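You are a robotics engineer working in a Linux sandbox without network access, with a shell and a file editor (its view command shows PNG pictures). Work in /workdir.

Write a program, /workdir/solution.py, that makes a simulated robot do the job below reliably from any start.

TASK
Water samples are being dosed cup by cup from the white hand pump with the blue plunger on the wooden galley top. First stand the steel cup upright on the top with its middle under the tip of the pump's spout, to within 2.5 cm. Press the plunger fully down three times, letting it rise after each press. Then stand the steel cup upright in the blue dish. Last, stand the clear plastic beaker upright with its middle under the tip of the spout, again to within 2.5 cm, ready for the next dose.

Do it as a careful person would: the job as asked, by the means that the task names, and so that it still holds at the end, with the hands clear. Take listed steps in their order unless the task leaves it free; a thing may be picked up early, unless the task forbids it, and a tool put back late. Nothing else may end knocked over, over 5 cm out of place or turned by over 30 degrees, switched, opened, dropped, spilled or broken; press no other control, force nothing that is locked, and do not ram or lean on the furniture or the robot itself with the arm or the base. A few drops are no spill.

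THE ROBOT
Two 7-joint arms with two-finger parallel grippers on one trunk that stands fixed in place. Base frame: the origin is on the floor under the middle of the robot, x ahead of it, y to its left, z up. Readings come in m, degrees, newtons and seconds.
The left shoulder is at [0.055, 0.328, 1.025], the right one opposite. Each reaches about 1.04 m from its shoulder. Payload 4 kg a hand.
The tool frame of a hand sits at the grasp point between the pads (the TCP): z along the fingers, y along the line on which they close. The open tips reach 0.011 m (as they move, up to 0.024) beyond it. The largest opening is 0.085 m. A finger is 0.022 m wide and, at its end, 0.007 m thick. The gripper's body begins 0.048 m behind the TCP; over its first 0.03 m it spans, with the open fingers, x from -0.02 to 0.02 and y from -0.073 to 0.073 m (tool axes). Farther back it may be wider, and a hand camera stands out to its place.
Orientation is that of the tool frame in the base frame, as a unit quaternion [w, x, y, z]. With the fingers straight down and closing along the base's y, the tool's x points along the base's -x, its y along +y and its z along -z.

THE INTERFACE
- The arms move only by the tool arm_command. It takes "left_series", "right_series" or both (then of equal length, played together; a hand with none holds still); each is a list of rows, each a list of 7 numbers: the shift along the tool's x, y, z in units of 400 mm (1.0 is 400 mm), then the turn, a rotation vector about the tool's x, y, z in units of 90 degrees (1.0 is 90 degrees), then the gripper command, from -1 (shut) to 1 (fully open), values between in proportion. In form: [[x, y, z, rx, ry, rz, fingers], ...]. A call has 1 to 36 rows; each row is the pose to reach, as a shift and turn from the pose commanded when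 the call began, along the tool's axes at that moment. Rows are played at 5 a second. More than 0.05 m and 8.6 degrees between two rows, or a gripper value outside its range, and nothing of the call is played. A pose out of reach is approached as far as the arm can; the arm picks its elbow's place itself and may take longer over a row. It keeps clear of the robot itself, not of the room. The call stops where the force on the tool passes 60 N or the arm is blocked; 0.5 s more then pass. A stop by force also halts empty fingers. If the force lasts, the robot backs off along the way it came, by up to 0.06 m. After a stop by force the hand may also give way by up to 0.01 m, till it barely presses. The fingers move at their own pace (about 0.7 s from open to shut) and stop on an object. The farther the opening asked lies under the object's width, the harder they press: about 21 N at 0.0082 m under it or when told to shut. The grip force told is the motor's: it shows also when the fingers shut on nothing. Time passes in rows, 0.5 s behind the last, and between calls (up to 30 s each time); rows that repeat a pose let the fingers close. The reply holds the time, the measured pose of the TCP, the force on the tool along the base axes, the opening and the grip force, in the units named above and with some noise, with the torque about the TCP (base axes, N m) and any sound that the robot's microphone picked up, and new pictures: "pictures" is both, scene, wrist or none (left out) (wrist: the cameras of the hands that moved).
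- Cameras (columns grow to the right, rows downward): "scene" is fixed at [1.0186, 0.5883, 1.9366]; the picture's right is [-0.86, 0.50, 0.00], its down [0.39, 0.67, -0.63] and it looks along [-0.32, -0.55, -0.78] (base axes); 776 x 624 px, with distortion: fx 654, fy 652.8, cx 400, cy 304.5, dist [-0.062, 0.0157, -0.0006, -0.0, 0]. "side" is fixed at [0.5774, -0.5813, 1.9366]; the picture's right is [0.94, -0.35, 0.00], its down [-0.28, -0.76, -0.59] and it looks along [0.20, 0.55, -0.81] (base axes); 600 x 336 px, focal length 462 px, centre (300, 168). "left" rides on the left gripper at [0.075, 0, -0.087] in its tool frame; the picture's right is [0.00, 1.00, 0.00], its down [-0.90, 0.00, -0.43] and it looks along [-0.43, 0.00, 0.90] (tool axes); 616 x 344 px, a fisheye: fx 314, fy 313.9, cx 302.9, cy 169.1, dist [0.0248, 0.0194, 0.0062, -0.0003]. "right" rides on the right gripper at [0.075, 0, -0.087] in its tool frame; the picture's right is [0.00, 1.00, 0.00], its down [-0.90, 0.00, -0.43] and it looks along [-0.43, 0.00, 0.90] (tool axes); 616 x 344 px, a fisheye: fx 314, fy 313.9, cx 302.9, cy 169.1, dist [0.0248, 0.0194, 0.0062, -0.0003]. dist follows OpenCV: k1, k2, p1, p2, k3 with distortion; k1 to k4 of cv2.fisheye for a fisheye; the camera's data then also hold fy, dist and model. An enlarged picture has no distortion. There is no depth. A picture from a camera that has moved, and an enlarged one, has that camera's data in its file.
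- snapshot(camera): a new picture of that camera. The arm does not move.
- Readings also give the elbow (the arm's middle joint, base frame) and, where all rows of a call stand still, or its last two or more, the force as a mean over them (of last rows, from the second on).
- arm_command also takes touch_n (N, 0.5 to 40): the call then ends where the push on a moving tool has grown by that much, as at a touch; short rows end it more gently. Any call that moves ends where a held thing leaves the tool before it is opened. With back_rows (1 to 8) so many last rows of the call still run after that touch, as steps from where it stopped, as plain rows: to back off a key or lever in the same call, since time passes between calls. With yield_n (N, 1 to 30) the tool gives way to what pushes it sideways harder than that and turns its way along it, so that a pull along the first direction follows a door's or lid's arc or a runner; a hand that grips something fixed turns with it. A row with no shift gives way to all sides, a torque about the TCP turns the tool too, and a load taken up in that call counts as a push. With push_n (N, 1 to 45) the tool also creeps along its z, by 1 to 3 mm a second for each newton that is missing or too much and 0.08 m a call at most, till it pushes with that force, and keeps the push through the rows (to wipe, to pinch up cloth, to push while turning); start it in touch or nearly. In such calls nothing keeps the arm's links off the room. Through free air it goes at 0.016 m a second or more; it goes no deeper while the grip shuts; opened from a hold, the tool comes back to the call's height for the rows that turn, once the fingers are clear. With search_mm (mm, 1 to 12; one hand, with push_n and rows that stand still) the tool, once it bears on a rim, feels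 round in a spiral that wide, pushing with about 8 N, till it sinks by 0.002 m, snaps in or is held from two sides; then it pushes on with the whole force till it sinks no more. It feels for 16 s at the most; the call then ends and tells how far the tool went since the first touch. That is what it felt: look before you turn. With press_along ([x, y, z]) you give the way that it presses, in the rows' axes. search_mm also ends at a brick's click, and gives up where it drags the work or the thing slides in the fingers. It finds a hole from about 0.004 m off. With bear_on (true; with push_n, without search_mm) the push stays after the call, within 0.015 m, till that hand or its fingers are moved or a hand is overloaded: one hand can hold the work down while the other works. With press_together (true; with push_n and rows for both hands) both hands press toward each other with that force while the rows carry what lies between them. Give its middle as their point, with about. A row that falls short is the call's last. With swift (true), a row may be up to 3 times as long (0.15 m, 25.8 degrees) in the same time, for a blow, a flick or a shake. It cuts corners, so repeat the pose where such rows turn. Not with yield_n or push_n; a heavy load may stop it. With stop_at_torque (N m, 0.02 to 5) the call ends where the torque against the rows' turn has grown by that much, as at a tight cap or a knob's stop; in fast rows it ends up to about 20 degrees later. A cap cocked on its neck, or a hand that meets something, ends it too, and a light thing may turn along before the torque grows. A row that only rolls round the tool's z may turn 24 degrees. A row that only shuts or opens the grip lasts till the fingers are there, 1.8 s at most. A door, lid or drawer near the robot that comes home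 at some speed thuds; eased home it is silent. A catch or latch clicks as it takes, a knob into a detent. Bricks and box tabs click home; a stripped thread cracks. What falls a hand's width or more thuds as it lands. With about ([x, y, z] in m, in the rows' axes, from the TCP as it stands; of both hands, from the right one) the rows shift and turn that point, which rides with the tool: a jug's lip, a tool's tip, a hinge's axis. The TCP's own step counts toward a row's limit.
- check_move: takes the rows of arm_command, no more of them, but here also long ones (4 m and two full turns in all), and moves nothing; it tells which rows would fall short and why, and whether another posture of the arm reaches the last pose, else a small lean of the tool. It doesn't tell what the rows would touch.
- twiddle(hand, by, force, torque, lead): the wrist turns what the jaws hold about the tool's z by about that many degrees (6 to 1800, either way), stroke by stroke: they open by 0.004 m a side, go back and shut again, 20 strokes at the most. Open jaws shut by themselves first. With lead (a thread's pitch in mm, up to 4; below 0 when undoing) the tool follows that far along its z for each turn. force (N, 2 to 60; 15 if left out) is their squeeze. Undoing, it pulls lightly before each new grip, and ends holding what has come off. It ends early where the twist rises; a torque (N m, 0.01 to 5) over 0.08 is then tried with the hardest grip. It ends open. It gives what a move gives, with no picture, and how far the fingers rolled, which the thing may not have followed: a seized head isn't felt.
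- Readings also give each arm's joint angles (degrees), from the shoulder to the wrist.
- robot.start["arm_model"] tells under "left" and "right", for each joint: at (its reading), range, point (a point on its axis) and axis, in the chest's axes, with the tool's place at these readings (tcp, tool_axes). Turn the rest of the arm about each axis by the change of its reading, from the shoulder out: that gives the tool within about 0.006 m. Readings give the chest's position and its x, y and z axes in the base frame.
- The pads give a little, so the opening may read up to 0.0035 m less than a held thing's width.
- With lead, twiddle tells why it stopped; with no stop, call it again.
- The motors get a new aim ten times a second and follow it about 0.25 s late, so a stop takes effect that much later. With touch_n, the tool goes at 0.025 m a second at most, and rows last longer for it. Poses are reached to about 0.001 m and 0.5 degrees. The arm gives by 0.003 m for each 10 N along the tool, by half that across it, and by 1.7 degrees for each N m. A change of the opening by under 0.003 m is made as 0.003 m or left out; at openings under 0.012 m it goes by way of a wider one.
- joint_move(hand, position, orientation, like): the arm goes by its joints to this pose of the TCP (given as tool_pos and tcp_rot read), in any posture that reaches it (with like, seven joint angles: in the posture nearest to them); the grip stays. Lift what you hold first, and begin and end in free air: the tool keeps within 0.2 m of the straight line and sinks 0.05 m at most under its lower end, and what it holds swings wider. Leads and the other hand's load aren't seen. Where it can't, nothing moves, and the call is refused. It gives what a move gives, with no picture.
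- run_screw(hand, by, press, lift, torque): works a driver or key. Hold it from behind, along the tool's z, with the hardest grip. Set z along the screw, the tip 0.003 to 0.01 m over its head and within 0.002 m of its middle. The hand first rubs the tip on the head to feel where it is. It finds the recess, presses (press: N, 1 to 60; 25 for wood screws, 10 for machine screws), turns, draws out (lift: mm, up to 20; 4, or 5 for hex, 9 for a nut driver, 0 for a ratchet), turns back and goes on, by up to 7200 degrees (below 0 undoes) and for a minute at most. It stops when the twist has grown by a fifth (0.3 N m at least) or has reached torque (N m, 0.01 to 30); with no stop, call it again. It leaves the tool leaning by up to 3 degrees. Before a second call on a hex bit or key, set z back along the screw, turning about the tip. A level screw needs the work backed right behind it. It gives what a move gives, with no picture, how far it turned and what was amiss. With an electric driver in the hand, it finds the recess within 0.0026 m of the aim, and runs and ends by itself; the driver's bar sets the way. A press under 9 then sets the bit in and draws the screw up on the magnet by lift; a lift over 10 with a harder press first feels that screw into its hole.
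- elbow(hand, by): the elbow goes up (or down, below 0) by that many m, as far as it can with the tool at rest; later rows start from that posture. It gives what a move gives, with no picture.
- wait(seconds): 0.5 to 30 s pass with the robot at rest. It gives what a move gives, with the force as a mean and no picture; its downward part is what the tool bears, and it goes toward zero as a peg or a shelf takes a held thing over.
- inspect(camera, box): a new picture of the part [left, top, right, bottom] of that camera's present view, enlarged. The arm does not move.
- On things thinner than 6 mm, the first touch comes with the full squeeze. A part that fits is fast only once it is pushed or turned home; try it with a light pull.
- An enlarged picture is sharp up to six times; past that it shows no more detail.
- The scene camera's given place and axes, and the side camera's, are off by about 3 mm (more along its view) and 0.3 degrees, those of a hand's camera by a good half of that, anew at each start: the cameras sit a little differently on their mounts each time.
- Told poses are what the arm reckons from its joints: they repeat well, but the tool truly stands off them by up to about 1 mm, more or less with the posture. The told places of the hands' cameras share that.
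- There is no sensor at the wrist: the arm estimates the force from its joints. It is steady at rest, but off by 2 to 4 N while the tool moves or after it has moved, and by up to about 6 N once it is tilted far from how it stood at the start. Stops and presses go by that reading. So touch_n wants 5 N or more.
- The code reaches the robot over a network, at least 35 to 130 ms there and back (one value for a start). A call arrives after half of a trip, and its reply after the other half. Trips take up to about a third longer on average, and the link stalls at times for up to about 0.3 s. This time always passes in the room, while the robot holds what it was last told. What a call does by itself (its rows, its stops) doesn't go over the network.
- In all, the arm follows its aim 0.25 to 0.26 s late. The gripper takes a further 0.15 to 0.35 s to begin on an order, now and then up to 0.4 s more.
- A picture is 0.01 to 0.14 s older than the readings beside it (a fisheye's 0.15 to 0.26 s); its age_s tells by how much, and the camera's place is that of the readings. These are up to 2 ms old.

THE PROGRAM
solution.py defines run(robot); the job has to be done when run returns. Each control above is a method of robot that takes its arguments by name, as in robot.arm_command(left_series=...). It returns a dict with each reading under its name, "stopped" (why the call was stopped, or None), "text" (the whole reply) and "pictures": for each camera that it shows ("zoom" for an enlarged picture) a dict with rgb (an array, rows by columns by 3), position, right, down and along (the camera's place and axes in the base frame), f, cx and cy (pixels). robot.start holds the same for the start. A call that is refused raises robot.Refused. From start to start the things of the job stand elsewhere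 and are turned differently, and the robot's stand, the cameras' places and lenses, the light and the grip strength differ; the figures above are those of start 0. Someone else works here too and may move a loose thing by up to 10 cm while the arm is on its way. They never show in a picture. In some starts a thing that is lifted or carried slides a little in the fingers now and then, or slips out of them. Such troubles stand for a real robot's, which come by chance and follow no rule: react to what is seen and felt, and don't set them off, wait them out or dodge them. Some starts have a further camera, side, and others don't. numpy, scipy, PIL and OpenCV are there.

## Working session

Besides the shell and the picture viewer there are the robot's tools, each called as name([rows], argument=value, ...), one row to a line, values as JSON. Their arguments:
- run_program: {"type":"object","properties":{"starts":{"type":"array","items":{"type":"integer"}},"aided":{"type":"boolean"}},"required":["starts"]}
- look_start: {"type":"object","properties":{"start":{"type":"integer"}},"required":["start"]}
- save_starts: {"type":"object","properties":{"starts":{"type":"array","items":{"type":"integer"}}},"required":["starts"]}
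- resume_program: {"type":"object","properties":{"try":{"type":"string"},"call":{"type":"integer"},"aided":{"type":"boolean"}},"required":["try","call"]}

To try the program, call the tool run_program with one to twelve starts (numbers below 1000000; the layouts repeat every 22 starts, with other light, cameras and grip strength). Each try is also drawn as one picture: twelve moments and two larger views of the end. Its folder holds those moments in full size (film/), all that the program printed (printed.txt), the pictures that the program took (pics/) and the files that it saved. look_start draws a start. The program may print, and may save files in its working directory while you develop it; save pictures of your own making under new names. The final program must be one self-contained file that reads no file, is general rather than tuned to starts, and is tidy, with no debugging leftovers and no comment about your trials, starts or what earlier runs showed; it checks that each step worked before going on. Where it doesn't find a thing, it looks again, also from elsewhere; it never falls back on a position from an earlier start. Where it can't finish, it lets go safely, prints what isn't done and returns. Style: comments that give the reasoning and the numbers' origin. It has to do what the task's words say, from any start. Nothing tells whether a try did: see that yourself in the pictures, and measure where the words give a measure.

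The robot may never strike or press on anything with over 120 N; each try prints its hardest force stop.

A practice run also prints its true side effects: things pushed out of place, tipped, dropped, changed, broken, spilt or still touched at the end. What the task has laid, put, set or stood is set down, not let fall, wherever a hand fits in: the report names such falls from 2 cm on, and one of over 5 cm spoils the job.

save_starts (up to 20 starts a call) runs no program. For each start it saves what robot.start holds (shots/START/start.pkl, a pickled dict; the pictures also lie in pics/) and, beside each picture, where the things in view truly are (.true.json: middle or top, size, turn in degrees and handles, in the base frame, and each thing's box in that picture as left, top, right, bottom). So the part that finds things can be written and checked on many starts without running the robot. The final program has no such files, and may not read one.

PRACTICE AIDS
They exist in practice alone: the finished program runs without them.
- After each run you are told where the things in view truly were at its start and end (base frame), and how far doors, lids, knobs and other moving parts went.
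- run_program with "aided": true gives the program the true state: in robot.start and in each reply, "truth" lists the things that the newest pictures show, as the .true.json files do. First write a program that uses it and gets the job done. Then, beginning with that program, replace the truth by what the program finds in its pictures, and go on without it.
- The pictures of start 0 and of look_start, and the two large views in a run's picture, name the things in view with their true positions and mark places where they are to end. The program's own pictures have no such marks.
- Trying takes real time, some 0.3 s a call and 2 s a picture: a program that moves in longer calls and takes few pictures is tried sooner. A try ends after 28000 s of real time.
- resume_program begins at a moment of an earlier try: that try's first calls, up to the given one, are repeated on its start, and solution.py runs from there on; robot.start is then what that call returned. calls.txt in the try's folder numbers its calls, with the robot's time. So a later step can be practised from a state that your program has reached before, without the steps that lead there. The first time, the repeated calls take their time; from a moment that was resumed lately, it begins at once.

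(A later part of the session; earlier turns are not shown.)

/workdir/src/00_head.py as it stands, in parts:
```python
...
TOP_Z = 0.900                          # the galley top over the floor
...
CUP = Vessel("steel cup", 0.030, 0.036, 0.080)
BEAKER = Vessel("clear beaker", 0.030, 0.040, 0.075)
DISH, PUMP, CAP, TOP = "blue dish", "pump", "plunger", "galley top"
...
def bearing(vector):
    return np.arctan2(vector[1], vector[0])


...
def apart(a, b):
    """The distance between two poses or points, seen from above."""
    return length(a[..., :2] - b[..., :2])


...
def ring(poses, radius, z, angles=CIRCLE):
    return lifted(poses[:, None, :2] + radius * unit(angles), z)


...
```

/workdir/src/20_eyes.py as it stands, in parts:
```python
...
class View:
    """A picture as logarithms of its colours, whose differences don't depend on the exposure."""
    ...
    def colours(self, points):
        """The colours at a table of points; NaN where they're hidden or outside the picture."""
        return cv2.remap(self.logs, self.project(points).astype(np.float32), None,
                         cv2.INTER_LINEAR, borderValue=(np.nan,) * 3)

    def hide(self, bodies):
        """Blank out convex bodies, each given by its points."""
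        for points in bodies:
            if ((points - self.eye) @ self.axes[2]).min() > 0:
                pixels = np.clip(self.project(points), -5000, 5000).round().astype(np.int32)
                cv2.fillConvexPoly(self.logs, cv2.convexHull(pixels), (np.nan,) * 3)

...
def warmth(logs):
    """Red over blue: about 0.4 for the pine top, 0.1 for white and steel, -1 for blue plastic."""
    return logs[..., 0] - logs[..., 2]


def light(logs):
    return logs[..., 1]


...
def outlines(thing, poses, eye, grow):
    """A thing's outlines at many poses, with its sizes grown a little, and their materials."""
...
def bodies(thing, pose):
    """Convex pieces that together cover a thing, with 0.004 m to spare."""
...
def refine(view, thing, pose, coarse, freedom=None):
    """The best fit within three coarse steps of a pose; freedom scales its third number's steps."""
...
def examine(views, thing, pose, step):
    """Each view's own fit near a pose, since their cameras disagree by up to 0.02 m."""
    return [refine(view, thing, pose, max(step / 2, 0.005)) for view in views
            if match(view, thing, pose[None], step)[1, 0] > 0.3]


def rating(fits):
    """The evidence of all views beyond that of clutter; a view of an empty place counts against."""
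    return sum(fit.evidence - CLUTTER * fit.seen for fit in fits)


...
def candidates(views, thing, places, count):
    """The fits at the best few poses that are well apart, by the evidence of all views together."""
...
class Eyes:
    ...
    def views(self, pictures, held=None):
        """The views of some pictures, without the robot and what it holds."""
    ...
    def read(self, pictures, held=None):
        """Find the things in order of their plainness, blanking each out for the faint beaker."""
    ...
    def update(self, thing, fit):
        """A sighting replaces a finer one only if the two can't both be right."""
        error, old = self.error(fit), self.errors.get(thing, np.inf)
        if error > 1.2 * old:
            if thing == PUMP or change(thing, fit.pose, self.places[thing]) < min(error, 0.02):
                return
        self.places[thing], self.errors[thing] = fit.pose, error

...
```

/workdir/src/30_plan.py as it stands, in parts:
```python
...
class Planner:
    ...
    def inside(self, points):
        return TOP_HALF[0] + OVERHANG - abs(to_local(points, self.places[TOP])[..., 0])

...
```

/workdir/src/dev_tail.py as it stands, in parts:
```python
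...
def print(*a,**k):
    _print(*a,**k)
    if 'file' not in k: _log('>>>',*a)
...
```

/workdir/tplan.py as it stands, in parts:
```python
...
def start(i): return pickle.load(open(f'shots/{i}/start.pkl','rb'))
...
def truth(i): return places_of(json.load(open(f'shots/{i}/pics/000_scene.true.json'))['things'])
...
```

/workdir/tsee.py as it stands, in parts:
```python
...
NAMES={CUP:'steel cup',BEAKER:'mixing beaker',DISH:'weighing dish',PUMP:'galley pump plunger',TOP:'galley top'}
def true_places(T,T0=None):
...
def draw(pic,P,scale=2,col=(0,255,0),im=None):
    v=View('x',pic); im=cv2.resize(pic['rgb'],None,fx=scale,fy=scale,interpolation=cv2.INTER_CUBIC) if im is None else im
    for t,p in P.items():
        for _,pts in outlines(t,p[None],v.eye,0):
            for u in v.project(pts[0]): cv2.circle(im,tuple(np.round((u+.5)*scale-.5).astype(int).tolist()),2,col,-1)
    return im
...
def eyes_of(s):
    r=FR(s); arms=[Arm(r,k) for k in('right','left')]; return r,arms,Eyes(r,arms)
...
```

View /workdir/v/a.png

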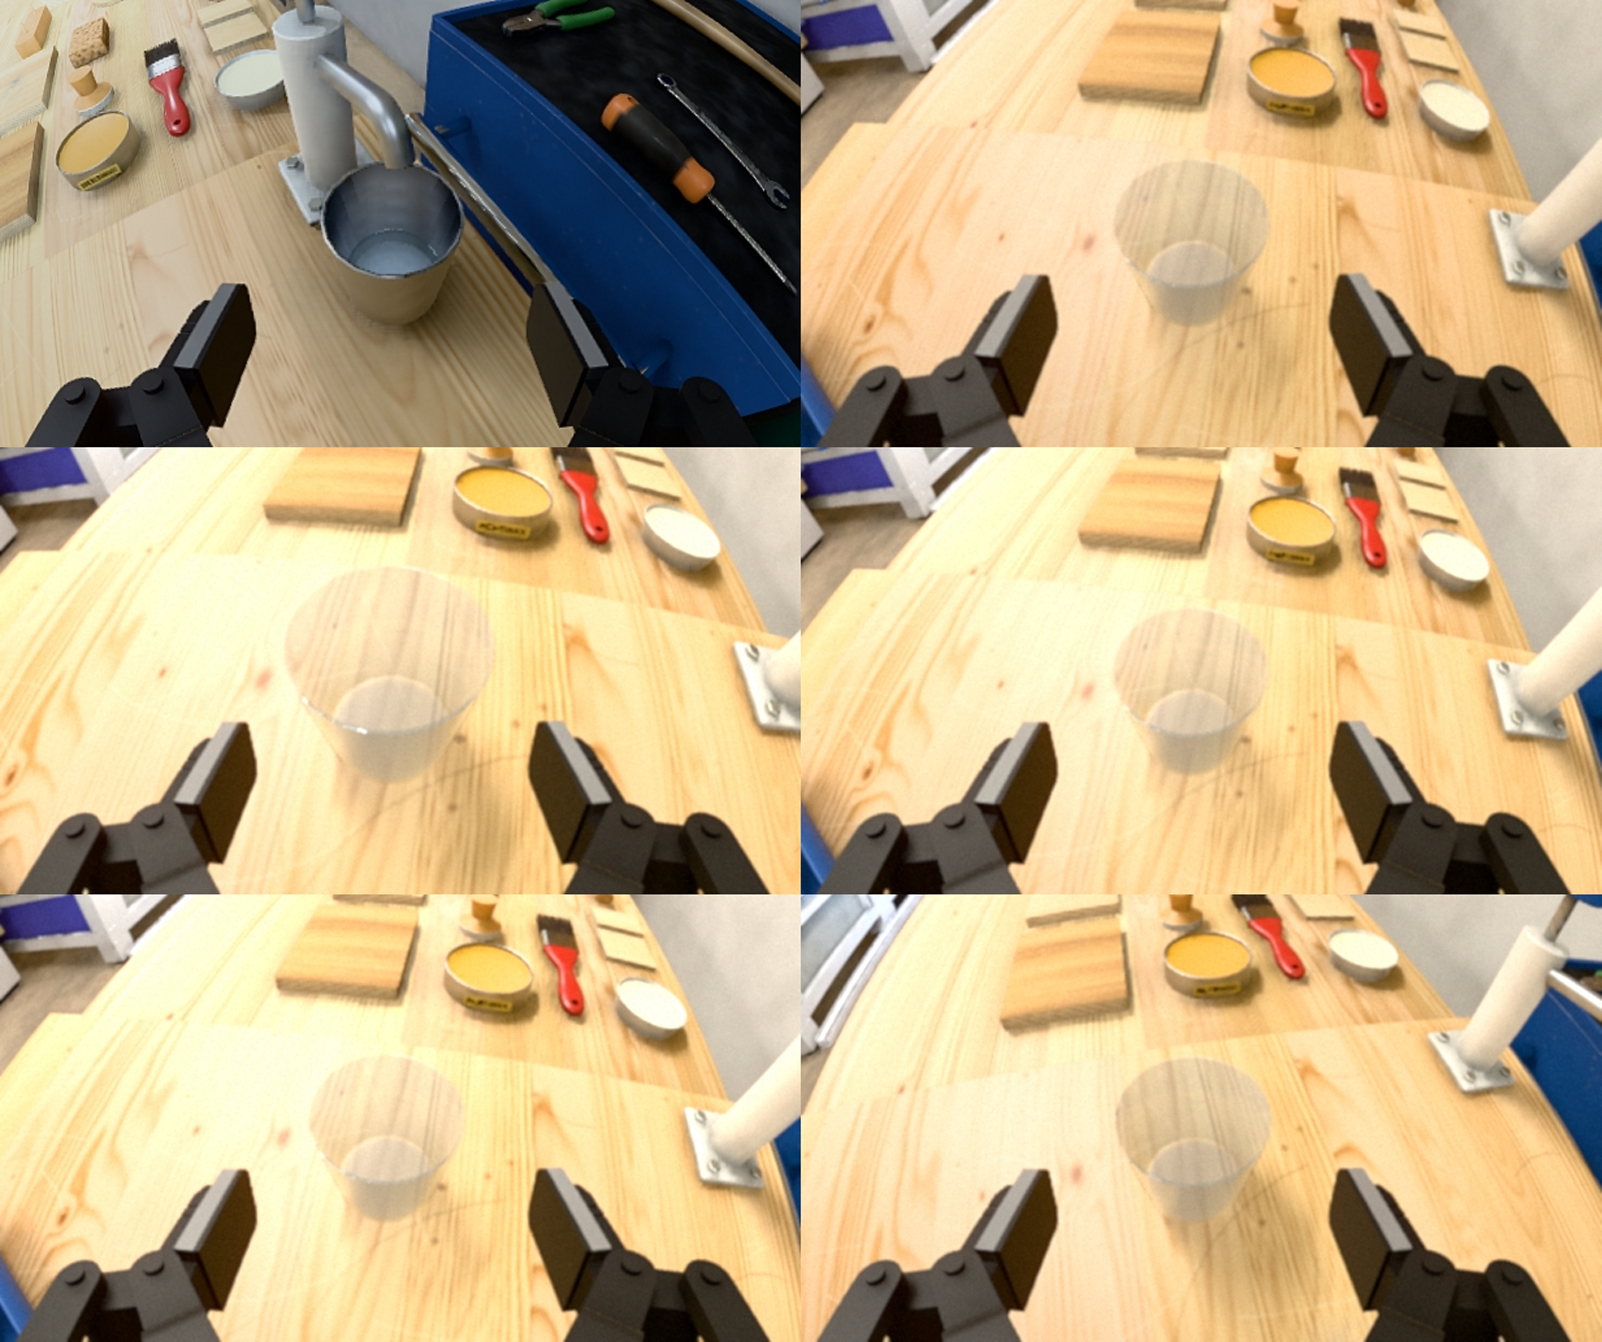

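```bash
cd /workdir; cat data.py; cat > t_sat.py <<'E'
exec(open('tsee.py').read())
import pickle
for r,n,th,key in [('013_start111',18,CUP,'steel cup'),('013_start117',31,BEAKER,0),('013_start117',32,BEAKER,0),('013_start117',35,BEAKER,0),('013_start117',41,BEAKER,0)]:
    d=pickle.load(open(f'runs/{r}/look{n:03d}.pkl','rb'))
    v=View('x',d['pics'][d['side']]); p=d['places']['steel cup'] if key else np.array([.899,-.0255,0])
    f=refine(v,th,p,0.005); print(r,n,f.pose,f.evidence,f.seen,'sat',(v.camera['rgb']>=250).mean((0,1)))
    for pose in (p,):
      (e,i),=outlines(th,pose[None],v.eye,-0.002); (_,o),=outlines(th,pose[None],v.eye,0.002)
      I,O=v.colours(i),v.colours(o)
      if n in (18,41):
        for a,b,c in zip(np.exp(I[0])-10,np.exp(O[0])-10,e(I,O)[0]): print('   ',a.round(),b.round(),round(float(c),2))
E
python t_sat.py
```

```text
import pickle,json,glob,numpy as np
def start(i): return pickle.load(open(f'shots/{i}/start.pkl','rb'))
def truth(i):
    T={}
    for f in glob.glob(f'shots/{i}/**/*.true.json',recursive=True):
        d=json.load(open(f)); d=d if isinstance(d,list) else d.get('things',d)
        for t in d: T[t['name']]=t
    return T
def looks(pat='runs/007_start*/look*.pkl'):
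    for f in sorted(glob.glob(pat)):
        d=pickle.load(open(f,'rb')); d['file']=f; d['T']={t['name']:t for t in d['truth']}; yield d
013_start111 18 [ 0.392 -0.834  0.   ] 0.3876667022705078 1.0 sat [0. 0. 0.]
    [17. 25. 34.] [31. 36. 39.] 0.44
    [13. 22. 32.] [35. 40. 49.] 0.73
    [14. 23. 33.] [73. 74. 75.] 1.55
    [38. 51. 64.] [90. 92. 95.] 0.87
    [ 70.  85. 101.] [87. 93. 99.] 0.13
    [ 85. 103. 118.] [ 92.  98. 103.] -0.07
    [110. 133. 152.] [110. 114. 116.] -0.24
    [114. 137. 157.] [119. 121. 120.] -0.2
    [106. 128. 147.] [70. 64. 52.] -1.04
    [ 80.  97. 111.] [68. 64. 49.] -0.62
    [61. 73. 86.] [67. 63. 46.] -0.22
    [29. 39. 50.] [78. 71. 55.] 0.83
    [14. 20. 29.] [98. 90. 73.] 2.0
    [11. 16. 25.] [25. 36. 61.] 0.95
    [10. 14. 20.] [53. 55. 65.] 1.68
    [22. 26. 30.] [82. 74. 59.] 1.41
    [50. 53. 58.] [88. 85. 80.] 0.68
    [61. 61. 61.] [54. 68. 89.] 0.48
    [60. 60. 60.] [42. 46. 50.] -0.12
    [102.  97.  88.] [102.  98.  90.] 0.01
    [73. 75. 78.] [81. 81. 78.] 0.11
    [65. 67. 69.] [76. 78. 75.] 0.22
    [49. 53. 57.] [61. 63. 61.] 0.24
    [31. 38. 47.] [56. 60. 64.] 0.63
013_start117 31 [ 0.899 -0.024  0.   ] 0.7261942625045776 1.0 sat [0.349 0.001 0.   ]
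013_start117 32 [ 0.897 -0.041  0.   ] 0.35857081413269043 1.0 sat [0.631 0.136 0.   ]
013_start117 35 [ 0.888 -0.038  0.   ] 0.3789520561695099 1.0 sat [0.584 0.087 0.001]
013_start117 41 [ 0.892 -0.038  0.   ] 0.33334881067276 1.0 sat [0.63  0.174 0.001]
    [243. 209. 162.] [254. 224. 168.] 0.44
    [225. 189. 134.] [233. 190. 130.] 0.85
    [254. 222. 174.] [254. 237. 180.] -0.24
    [230. 191. 133.] [203. 161. 109.] 0.55
    [252. 228. 179.] [254. 233. 175.] 0.35
    [245. 204. 143.] [255. 217. 150.] 0.29
    [248. 216. 168.] [255. 240. 188.] -0.54
    [250. 217. 157.] [255. 235. 164.] -0.08
    [255. 222. 172.] [255. 252. 216.] -1.79
    [249. 220. 166.] [254. 239. 167.] 0.29
    [251. 224. 171.] [254. 238. 164.] 0.66
    [254. 232. 175.] [252. 239. 167.] 0.29
    [254. 236. 179.] [254. 241. 170.] 0.47
    [252. 228. 175.] [255. 243. 173.] 0.27
    [253. 228. 176.] [252. 239. 169.] 0.3
    [255. 238. 187.] [255. 250. 185.] 0.1
    [254. 247. 202.] [254. 252. 190.] 0.56
    [254. 243. 198.] [254. 254. 197.] 0.09
    [253. 241. 197.] [255. 254. 207.] -0.37
    [253. 236. 189.] [254. 251. 199.] -0.35
    [254. 244. 197.] [254. 252. 203.] -0.24
    [255. 237. 195.] [255. 249. 204.] -0.39
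    [254. 235. 193.] [252. 243. 200.] -0.37
    [251. 230. 187.] [254. 252. 212.] -0.89
    [255. 236. 194.] [255. 250. 210.] -0.62
    [253. 227. 182.] [254. 246. 203.] -0.84
    [255. 231. 184.] [255. 245. 201.] -0.71
    [254. 224. 175.] [254. 243. 200.] -1.04
    [222. 192. 150.] [244. 204. 152.] 1.7
    [213. 184. 146.] [227. 190. 143.] 1.46
    [208. 183. 144.] [228. 194. 144.] 1.74
    [203. 176. 138.] [226. 188. 137.] 2.12
    [213. 186. 143.] [241. 203. 146.] 2.24
    [217. 189. 143.] [252. 216. 156.] 2.03
    [219. 187. 137.] [251. 210. 149.] 1.81
    [221. 185. 132.] [238. 195. 134.] 1.33
```

```bash
cd /workdir; cat t_ev.py; cat t_ev2.py; cat t_survey.py; ls shots | wc -l; python - <<'E'
import pickle,glob,numpy as np,os
for r in sorted(glob.glob('runs/0*')):
    fs=sorted(glob.glob(r+'/look*.pkl'))
    if not fs: continue
    S={}
    for f in fs:
        d=pickle.load(open(f,'rb'))
        for k,p in d['pics'].items(): S.setdefault(k,[]).append(((p['rgb'][...,0]>=250).mean(),np.median(p['rgb'][...,1])))
    print(r,len(fs),bool(d.get('truth')),{k:(round(float(np.max(v,0)[0]),2),int(np.min(v,0)[1]),int(np.max(v,0)[1])) for k,v in S.items()})
E
```

```text
exec(open('tsee.py').read())
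for i in map(int,sys.argv[2:]):
    s=start(i); P=true_places(truth(i)); thing={'pump':PUMP,'cup':CUP,'beaker':BEAKER,'dish':DISH}[sys.argv[1]]
    r,arms,E=eyes_of(s); V=E.views(s['pictures'])
    if thing==BEAKER:
        for v in V:
            for o in (PUMP,DISH,CUP): v.hide(bodies(o,P[o]))
    def d(fits): return ' '.join(f'{f.view.name[0:2]} {f.evidence:.2f}/{f.seen:.1f}' for f in fits)+f' => {rating(fits):.2f}'
    print(i,' | '.join(('TRUE ' if apart(fits[0].pose,P[thing])<0.025 else '')+d(fits) for fits in candidates([v for v in V if v.name!='side'],thing,P,3) if fits))
exec(open('tsee.py').read())
ims=[]
for i in (3,9,10,15,18,23,25,4):
    s=start(i); P=true_places(truth(i))
    r,arms,E=eyes_of(s); V=E.views({'scene':s['pictures']['scene']}); v=V[0]
    f=examine(V,PUMP,P[PUMP],0.01)[0]
    for sl in (.0022,.003,.004,.005):
        parts=[np.nanmean(np.clip(e(v.colours(a),v.colours(b)),-1,1)) for (e,a),(_,b) in zip(*(outlines(PUMP,f.pose[None],v.eye,k*sl) for k in(-1,1)))]
        print(i,sl,np.array(parts).round(2),match(v,PUMP,f.pose[None],sl)[0])
    im=draw(s['pictures']['scene'],{PUMP:f.pose},3)
    u=(3*v.project(np.r_[P[PUMP][:2],1.0])).round().astype(int); im=np.pad(im,((200,200),(200,200),(0,0)))[u[1]:u[1]+400,u[0]:u[0]+400]
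    ims.append(im)
cv2.imwrite('v/pumps.png',np.vstack([np.hstack(ims[:4]),np.hstack(ims[4:])])[...,::-1])
exec(open('tsee.py').read())
for i in map(int,sys.argv[1:]):
  s=start(i); P=true_places(truth(i))
  for drop in ((),('side',)):
    if drop and 'side' not in s['pictures']: continue
    s2=dict(s); s2['pictures']={k:v for k,v in s['pictures'].items() if k not in drop}
    r,arms,E=eyes_of(s2); t=time.time(); E.survey(s2['pictures'])
    print(i,'side' if 'side' in s2['pictures'] else '    ',errs(E,P),'%.1fs'%(time.time()-t),flush=True)
40
runs/006_start8 42 True {'right': (0.45, 79, 205), 'scene': (0.08, 126, 128)}
runs/007_start0 36 True {'right': (0.6, 86, 205), 'scene': (0.29, 141, 145)}
runs/007_start1 34 True {'right': (0.29, 69, 200), 'scene': (0.23, 168, 170)}
runs/007_start10 34 True {'left': (0.11, 54, 166), 'scene': (0.0, 123, 127)}
runs/007_start11 34 True {'right': (0.0, 65, 173), 'scene': (0.12, 134, 139)}
runs/007_start12 34 True {'right': (0.19, 52, 165), 'scene': (0.0, 115, 118)}
runs/007_start2 42 True {'left': (0.5, 81, 210), 'scene': (0.01, 138, 144)}
runs/007_start3 34 True {'right': (0.56, 110, 208), 'scene': (0.0, 134, 137)}
runs/007_start4 42 True {'right': (0.19, 83, 190), 'scene': (0.07, 148, 150)}
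runs/007_start5 39 True {'right': (0.52, 63, 196), 'scene': (0.0, 129, 131)}
runs/007_start6 44 True {'right': (0.16, 81, 178), 'scene': (0.0, 103, 107)}
runs/007_start7 50 True {'right': (0.26, 70, 186), 'scene': (0.03, 97, 99)}
runs/007_start9 34 True {'left': (0.47, 75, 201), 'scene': (0.18, 147, 150)}
runs/012_start4 38 True {'right': (0.17, 103, 175), 'scene': (0.07, 148, 151), 'side': (0.11, 149, 152)}
runs/012_start5 60 True {'right': (0.38, 66, 180), 'scene': (0.0, 128, 132), 'side': (0.0, 116, 121)}
runs/013_start110 48 False {'right': (0.58, 120, 214), 'scene': (0.0, 123, 130), 'side': (0.0, 126, 129)}
runs/013_start111 43 False {'right': (0.02, 65, 195), 'scene': (0.13, 142, 145), 'side': (0.09, 132, 135)}
runs/013_start112 34 False {'left': (0.33, 64, 187), 'scene': (0.0, 124, 128), 'side': (0.01, 127, 131)}
runs/013_start113 45 False {'right': (0.46, 79, 203), 'scene': (0.1, 125, 128), 'side': (0.14, 141, 143)}
runs/013_start116 53 False {'right': (0.74, 95, 245), 'scene': (0.0, 108, 111), 'side': (0.09, 130, 132)}
runs/013_start117 51 False {'right': (0.63, 75, 224), 'scene': (0.12, 129, 133), 'side': (0.0, 109, 115)}
```

```bash
cd /workdir; cat > mkset.py <<'E'
# labelled (picture, places) samples from the logged looks
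exec(open('tsee.py').read())
import pickle,glob,re
out=[]
for r in sorted(glob.glob('runs/0*')):
    fs=sorted(glob.glob(r+'/look*.pkl'))
    if not fs or r.startswith('runs/006'): continue
    n=int(r.split('start')[1]); s=start(n if n<40 else n%22); T0=truth(n if n<40 else n%22); T=dict(T0); prev=None
    for f in fs:
        d=pickle.load(open(f,'rb'))
        if d['held']: prev=None; continue
        if d.get('truth'):
            T.update({t['name']:t for t in d['truth']}); P=true_places(T); exact=True
            if any(T[NAMES[v]].get('tilt',0)>20 for v in (CUP,BEAKER)): continue
        else:
            P={k:d['places'][str(k)] for k in (TOP,PUMP,DISH,CUP,BEAKER) if str(k) in d['places']}; exact=False
            if n==117 and int(f[-7:-4]) in (32,35,38): P[BEAKER]=np.array([.899,-.0255,0])
        out.append(dict(file=f,n=n,P={str(k):v for k,v in P.items()},exact=exact,side=d['side'],pose=d['pose'],width=d['width'],posture=d['posture'],stance=d['stance'],cams=list(d['pics'])))
pickle.dump(out,open('set.pkl','wb')); print(len(out))
E
python mkset.py
cat > t_set.py <<'E'
import sys
exec(open('tsee.py').read())
import pickle
thing={'cup':CUP,'beaker':BEAKER,'dish':DISH,'pump':PUMP}[sys.argv[1]]; cam=sys.argv[2]; variants=sys.argv[3].split(','); every=int(sys.argv[4]) if len(sys.argv)>4 else 1
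KEY={str(k):k for k in (TOP,PUMP,DISH,CUP,BEAKER)}
S=pickle.load(open('set.pkl','rb')); cache={}
base=dict(globals())
res={v:[] for v in variants}
for var in variants:
  for k in ('View','veil_edge','steel_edge','outlines','cone_outline','pale_edge','blue_edge'): globals()[k]=base[k]
  if var!='base': exec(open(f'var/{var}.py').read())
  last=None; cnt=0
  for m in S:
    P={KEY[k]:v for k,v in m['P'].items()}
    name=m['side'] if cam=='hand' else cam
    if name not in m['cams'] or m['width']<0.08: continue
    if cam=='hand' and (apart(m['stance'],P[thing])>0.2 or (thing in (CUP,BEAKER) and apart(m['stance'],P[thing])<0.04)): continue
    sig=(m['file'][:-12],tuple(np.round(P[thing][:2]*50)),tuple(np.round(m['stance'][:4]*[30,30,30,5])) if cam=='hand' else 0)
    if sig==last: continue
    last=sig; cnt+=1
    if cnt%every: continue
    n=m['n'] if m['n']<40 else m['n']%22
    if n not in cache: cache[n]=start(n)
    r,arms,E=eyes_of(cache[n]); a={a.side:a for a in arms}[m['side']]; a.pose,a.width,a.posture,a.stance=m['pose'],m['width'],m['posture'],m['stance']
    d=pickle.load(open(m['file'],'rb')); V=E.views({name:d['pics'][name]})
    if thing==BEAKER:
        for o in (PUMP,DISH,CUP): V[0].hide(bodies(o,P[o]))
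    f=examine(V,thing,P[thing],0.01)
    if not f or f[0].seen<0.6: continue
    false=[rating(c) for c in candidates(V,thing,P,3) if c and apart(c[0].pose,P[thing])>0.03]
    res[var].append((m['file'][5:-4],f[0].evidence,rating(f),apart(f[0].pose,P[thing])*1000,max(false,default=-1),(V[0].camera['rgb'][...,0]>=250).mean()))
  R=np.array([x[1:] for x in res[var]])
  print(var,len(R),'rating pct',np.percentile(R[:,1],[0,2,10,50]).round(2),'err',np.percentile(R[:,2],[50,90,98,100]).round(1),'false',np.percentile(R[:,3],[50,90,98,100]).round(2),'margin',np.percentile(R[:,1]-R[:,3],[0,2,10,50]).round(2))
  for i in np.argsort(R[:,1]-np.maximum(R[:,3],0.15))[:6]: print('    ',res[var][i][0],R[i].round(2))
  sys.stdout.flush()
E
mkdir -p var; (OMP_NUM_THREADS=1 python t_set.py cup hand base > /tmp/c.txt 2>&1 &); time OMP_NUM_THREADS=1 python t_set.py beaker hand base; sleep 30; cat /tmp/c.txt
```

```text
536
base 139 rating pct [-0.1  -0.02  0.35  0.52] err [ 1.7  3.8 17.1 21.8] false [0.13 0.31 0.37 0.41] margin [-0.19 -0.16  0.12  0.37]
     013_start117/look034 [ 0.25 -0.1  21.81  0.08  0.54]
     013_start117/look033 [ 0.28 -0.07 13.24  0.12  0.47]
     013_start117/look030 [ 0.3  -0.05 21.25  0.06  0.48]
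     013_start117/look038 [ 0.4   0.05 17.25  0.23  0.57]
     013_start117/look041 [ 0.33 -0.02 14.65  0.11  0.63]
     013_start117/look032 [0.42 0.07 1.62 0.23 0.63]
base 202 rating pct [-0.08  0.23  0.34  0.48] err [ 1.4  3.2  5.  21.1] false [0.01 0.1  0.17 0.24] margin [-0.07  0.15  0.3   0.45]
     013_start111/look020 [ 0.27 -0.08 20.14 -0.02  0.  ]
     013_start112/look015 [ 0.32 -0.03 21.09  0.04  0.05]
     013_start111/look018 [ 0.39  0.04 18.68 -0.03  0.  ]
     013_start111/look017 [0.44 0.09 1.96 0.07 0.  ]
     007_start3/look001 [ 0.58  0.23  6.14 -0.01  0.45]
     013_start111/look021 [0.6  0.25 0.08 0.08 0.  ]
real	0m12.570s
user	0m10.598s
sys	0m2.169s
```

```bash
cd /workdir; cat > var/b1.py <<'E'
def veil_edge(inside, outside):
    red, green, blue = np.moveaxis(inside - outside, -1, 0)
    on_pine = (warmth(outside) > 0.1) & (light(outside) > np.log(110))
    step = np.where(outside[..., 0] > np.log(258), -green / 0.05, (blue / 2 - red) / 0.05)
    return np.where(on_pine, np.maximum(step, (blue - red) / 0.12), red / 0.15)
E
cat > var/b2.py <<'E'
def veil_edge(inside, outside):
    red, green, blue = np.moveaxis(inside - outside, -1, 0)
    on_pine = (warmth(outside) > 0.1) & (light(outside) > np.log(110))
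    clipped = outside[..., 0] > np.log(258)
    step = np.maximum((blue / 2 - red) / 0.05, (blue - red) / 0.12)
    return np.where(clipped, np.maximum(-green/0.05, step), np.where(on_pine, step, red / 0.15))
E
cat > var/b3.py <<'E'
def veil_edge(inside, outside):
    red, green, blue = np.moveaxis(inside - outside, -1, 0)
    on_pine = (warmth(outside) > 0.1) & (light(outside) > np.log(110))
    clipped = outside[..., 0] > np.log(258)
    step = np.maximum((blue / 2 - red) / 0.05, (blue - red) / 0.12)
    return np.where(clipped, (blue/3-green)/0.035, np.where(on_pine, step, red / 0.15))
E
cat > var/floor.py <<'E'
_o=base['outlines']
def outlines(thing, poses, eye, grow):
    r=_o(thing,poses,eye,grow)
    if thing==BEAKER:
        facing = bearing((eye[:2] - poses[:, :2]).T)[:, None]
        r=r+[(veil_edge, ring(poses, thing.foot-0.001+grow, TOP_Z+poses[:,2:3]+0.002, facing+np.pi+np.linspace(-1.3,1.3,10)))]
    return r
E
for k in 1 2 3; do cat var/b$k.py var/floor.py > var/b${k}f.py; done
cat > var/c1.py <<'E'
def steel_edge(inside, outside):
    step = np.maximum((light(outside) - light(inside)) / 0.6,
                      (abs(warmth(outside)+0.15) - abs(warmth(inside)+0.15) - 0.1) / 0.4)
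    return np.where(np.exp(inside[..., 2]) - np.exp(inside[..., 0]) > 70, -0.5, step)
E
cat > var/c2.py <<'E'
def steel_edge(inside, outside):
    step = np.maximum((light(outside) - light(inside)) / 0.6,
                      (abs(warmth(outside)-warmth(inside)) - 0.15) / 0.4)
    return np.where(np.exp(inside[..., 2]) - np.exp(inside[..., 0]) > 70, -0.5, step)
E
cat > var/c3.py <<'E'
def steel_edge(inside, outside):
    step = np.maximum((light(outside) - light(inside)) / 0.6,
                      (abs(warmth(outside)-warmth(inside)) - 0.1) / 0.3)
    return np.where((np.exp(inside[..., 2]) - np.exp(inside[..., 0]) > 70), -0.5, step)
E
(OMP_NUM_THREADS=1 python t_set.py cup hand c1,c2,c3 > /tmp/c.txt 2>&1 &); time OMP_NUM_THREADS=1 python t_set.py beaker hand b1,b2,b3,b1f,b2f,b3f;  cat /tmp/c.txt
```

```text
b1 139 rating pct [0.32 0.39 0.44 0.55] err [1.6 3.3 4.7 5.5] false [0.16 0.34 0.38 0.41] margin [0.01 0.09 0.2  0.37]
     013_start116/look013 [0.72 0.37 1.18 0.36 0.55]
     013_start110/look039 [0.73 0.38 3.11 0.34 0.4 ]
     013_start116/look012 [0.83 0.48 0.35 0.4  0.7 ]
     013_start111/look043 [0.66 0.42 1.99 0.34 0.  ]
     013_start110/look038 [0.78 0.43 0.06 0.33 0.41]
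     013_start116/look045 [0.82 0.47 1.35 0.34 0.35]
b2 139 rating pct [0.37 0.41 0.45 0.57] err [1.6 3.4 5.  5.6] false [0.16 0.34 0.39 0.41] margin [0.02 0.1  0.21 0.37]
     013_start116/look013 [0.76 0.41 1.2  0.39 0.55]
     013_start111/look043 [0.66 0.42 1.99 0.34 0.  ]
     013_start116/look012 [0.85 0.5  0.35 0.41 0.7 ]
     013_start110/look039 [0.8  0.45 3.17 0.35 0.4 ]
     007_start2/look041 [0.75 0.48 2.5  0.34 0.4 ]
     012_start4/look032 [0.9  0.55 1.24 0.41 0.05]
b3 139 rating pct [-0.21  0.04  0.39  0.53] err [1.8 3.8 7.  9.3] false [0.13 0.3  0.37 0.41] margin [-0.56 -0.32  0.19  0.4 ]
     013_start116/look013 [ 0.11 -0.21  9.3   0.35  0.55]
     013_start116/look005 [ 0.29 -0.06  6.93  0.33  0.46]
     013_start116/look012 [0.42 0.07 7.37 0.41 0.7 ]
     013_start116/look045 [0.39 0.04 9.32 0.35 0.35]
     013_start116/look006 [0.36 0.03 3.14 0.1  0.46]
     013_start116/look047 [0.43 0.1  1.59 0.05 0.5 ]
b1f 141 rating pct [0.26 0.29 0.37 0.47] err [1.6 3.3 5.1 9.7] false [0.09 0.22 0.28 0.32] margin [-0.01  0.09  0.19  0.39]
     013_start116/look013 [0.66 0.31 2.66 0.32 0.55]
     013_start116/look044 [0.58 0.26 9.68 0.22 0.51]
     007_start0/look035 [0.62 0.34 1.42 0.25 0.37]
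     013_start116/look005 [0.69 0.37 0.87 0.28 0.46]
     013_start111/look043 [0.57 0.31 1.91 0.21 0.  ]
     013_start112/look017 [0.51 0.29 2.86 0.19 0.07]
b2f 141 rating pct [0.29 0.31 0.37 0.47] err [1.6 3.3 4.4 5.6] false [0.09 0.22 0.26 0.32] margin [0.05 0.1  0.21 0.39]
     013_start116/look013 [0.72 0.37 1.87 0.32 0.55]
     013_start116/look044 [0.59 0.31 2.14 0.23 0.51]
     007_start0/look035 [0.63 0.35 1.64 0.26 0.37]
     013_start111/look043 [0.57 0.31 1.91 0.21 0.  ]
     013_start112/look017 [0.51 0.29 2.87 0.19 0.07]
     013_start116/look003 [0.56 0.29 2.42 0.11 0.24]
b3f 141 rating pct [-0.21 -0.01  0.3   0.47] err [ 1.7  3.6  6.3 13.7] false [0.05 0.19 0.23 0.32] margin [-0.48 -0.24  0.22  0.41]
     013_start116/look013 [ 0.12 -0.21  9.16  0.27  0.55]
     013_start116/look012 [0.39 0.04 2.38 0.32 0.7 ]
     013_start116/look005 [ 0.3  -0.05  4.98  0.23  0.46]
     013_start116/look045 [ 0.34 -0.01  8.94  0.22  0.35]
     013_start116/look006 [ 0.31 -0.02  3.3   0.03  0.46]
     013_start116/look044 [ 0.41  0.08 13.67  0.05  0.51]
c1 203 rating pct [0.17 0.28 0.39 0.52] err [1.6 3.2 4.5 5.3] false [-0.02  0.13  0.18  0.24] margin [0.12 0.24 0.35 0.52]
     013_start111/look020 [0.52 0.17 0.95 0.03 0.  ]
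     013_start111/look018 [ 0.59  0.24  2.66 -0.1   0.  ]
     013_start116/look013 [0.47 0.25 4.22 0.13 0.55]
     007_start9/look007 [ 0.63  0.28  1.98 -0.    0.23]
     013_start111/look008 [ 0.63  0.28  0.26 -0.07  0.  ]
     007_start3/look025 [0.64 0.29 2.75 0.05 0.  ]
c2 203 rating pct [0.21 0.33 0.4  0.52] err [1.5 3.3 4.4 4.9] false [0.03 0.14 0.24 0.27] margin [0.09 0.22 0.33 0.48]
     013_start116/look013 [0.43 0.21 4.13 0.12 0.55]
     013_start111/look020 [0.6  0.25 0.85 0.04 0.  ]
     007_start9/look007 [0.62 0.27 2.17 0.09 0.23]
     007_start1/look018 [0.68 0.33 0.55 0.09 0.  ]
     007_start1/look007 [0.68 0.33 1.56 0.08 0.  ]
     007_start1/look025 [ 0.69  0.34  0.88 -0.08  0.29]
c3 203 rating pct [0.3  0.38 0.46 0.55] err [1.7 3.3 4.2 4.5] false [0.06 0.17 0.3  0.39] margin [0.09 0.24 0.32 0.49]
     007_start7/look041 [0.83 0.48 3.11 0.39 0.  ]
     007_start9/look007 [0.65 0.3  2.04 0.04 0.23]
     013_start116/look013 [ 0.54  0.32  4.13 -0.03  0.55]
     013_start111/look034 [0.82 0.47 1.16 0.28 0.  ]
     007_start2/look007 [0.71 0.36 0.99 0.1  0.18]
     007_start3/look018 [0.77 0.42 0.99 0.2  0.29]
real	1m27.127s
user	1m14.735s
sys	0m15.272s
```

```bash
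cd /workdir; cat > t_false.py <<'E'
import sys
exec(open('tsee.py').read())
import pickle
thing={'cup':CUP,'beaker':BEAKER,'dish':DISH,'pump':PUMP}[sys.argv[1]]; base=dict(globals())
if sys.argv[2]!='base': exec(open(f'var/{sys.argv[2]}.py').read())
KEY={str(k):k for k in (TOP,PUMP,DISH,CUP,BEAKER)}
S={m['file'][5:-4]:m for m in pickle.load(open('set.pkl','rb'))}; ims=[]
for k in sys.argv[3:]:
    k,_,name=k.partition(':'); m=S[k]; P={KEY[k]:v for k,v in m['P'].items()}; name=name or m['side']
    r,arms,E=eyes_of(start(m['n'] if m['n']<40 else m['n']%22)); a={a.side:a for a in arms}[m['side']]; a.pose,a.width,a.posture,a.stance=m['pose'],m['width'],m['posture'],m['stance']
    d=pickle.load(open(m['file'],'rb')); V=E.views({name:d['pics'][name]})
    if thing==BEAKER:
        for o in (PUMP,DISH,CUP): V[0].hide(bodies(o,P[o]))
    im=draw(d['pics'][name],{thing:P[thing]},1.3,(0,160,0))
    for c in candidates(V,thing,P,3):
        if c and apart(c[0].pose,P[thing])>0.03 and rating(c)>0.15: im=draw(d['pics'][name],{thing:c[0].pose},1.3,(255,0,255),im); print(k,c[0].pose,rating(c),c[0].seen,apart(c[0].pose,P[thing]))
    ims.append(im)
if len(ims)%2: ims.append(ims[0]*0)
cv2.imwrite('v/a.png',np.vstack([np.hstack(ims[i:i+2]) for i in range(0,len(ims),2)])[...,::-1])
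E
python t_false.py beaker b2 013_start116/look013 013_start111/look043 013_start116/look012 013_start110/look039 007_start2/look041 012_start4/look032
```

```text
013_start116/look013 [ 0.727 -0.125  0.   ] 0.3866796202129788 0.8611111111111112 0.11543009219018556
013_start116/look013 [ 0.695 -0.116  0.   ] 0.3566914783583747 0.7777777777777778 0.1428377546192685
013_start111/look043 [ 0.391 -0.678  0.   ] 0.32886322736740115 1.0 0.15032476087797517
013_start111/look043 [ 0.412 -0.669  0.   ] 0.33608158826828005 1.0 0.15879652932058075
013_start116/look012 [ 0.739 -0.139  0.   ] 0.4061715271737841 0.6944444444444444 0.11100395508395368
013_start110/look039 [ 0.568 -0.131  0.   ] 0.3381798505783081 1.0 0.16180832372623977
013_start110/look039 [ 0.568 -0.132  0.   ] 0.3450223445892334 1.0 0.16241803211879113
007_start2/look041 [0.72  0.325 0.   ] 0.3399987843301561 0.9444444444444444 0.12318061247144305
012_start4/look032 [ 0.568 -0.142  0.   ] 0.3628830234209697 0.9166666666666666 0.046827816647819195
012_start4/look032 [ 0.567 -0.16   0.   ] 0.4097122258610196 0.8611111111111112 0.05617224884087733
```

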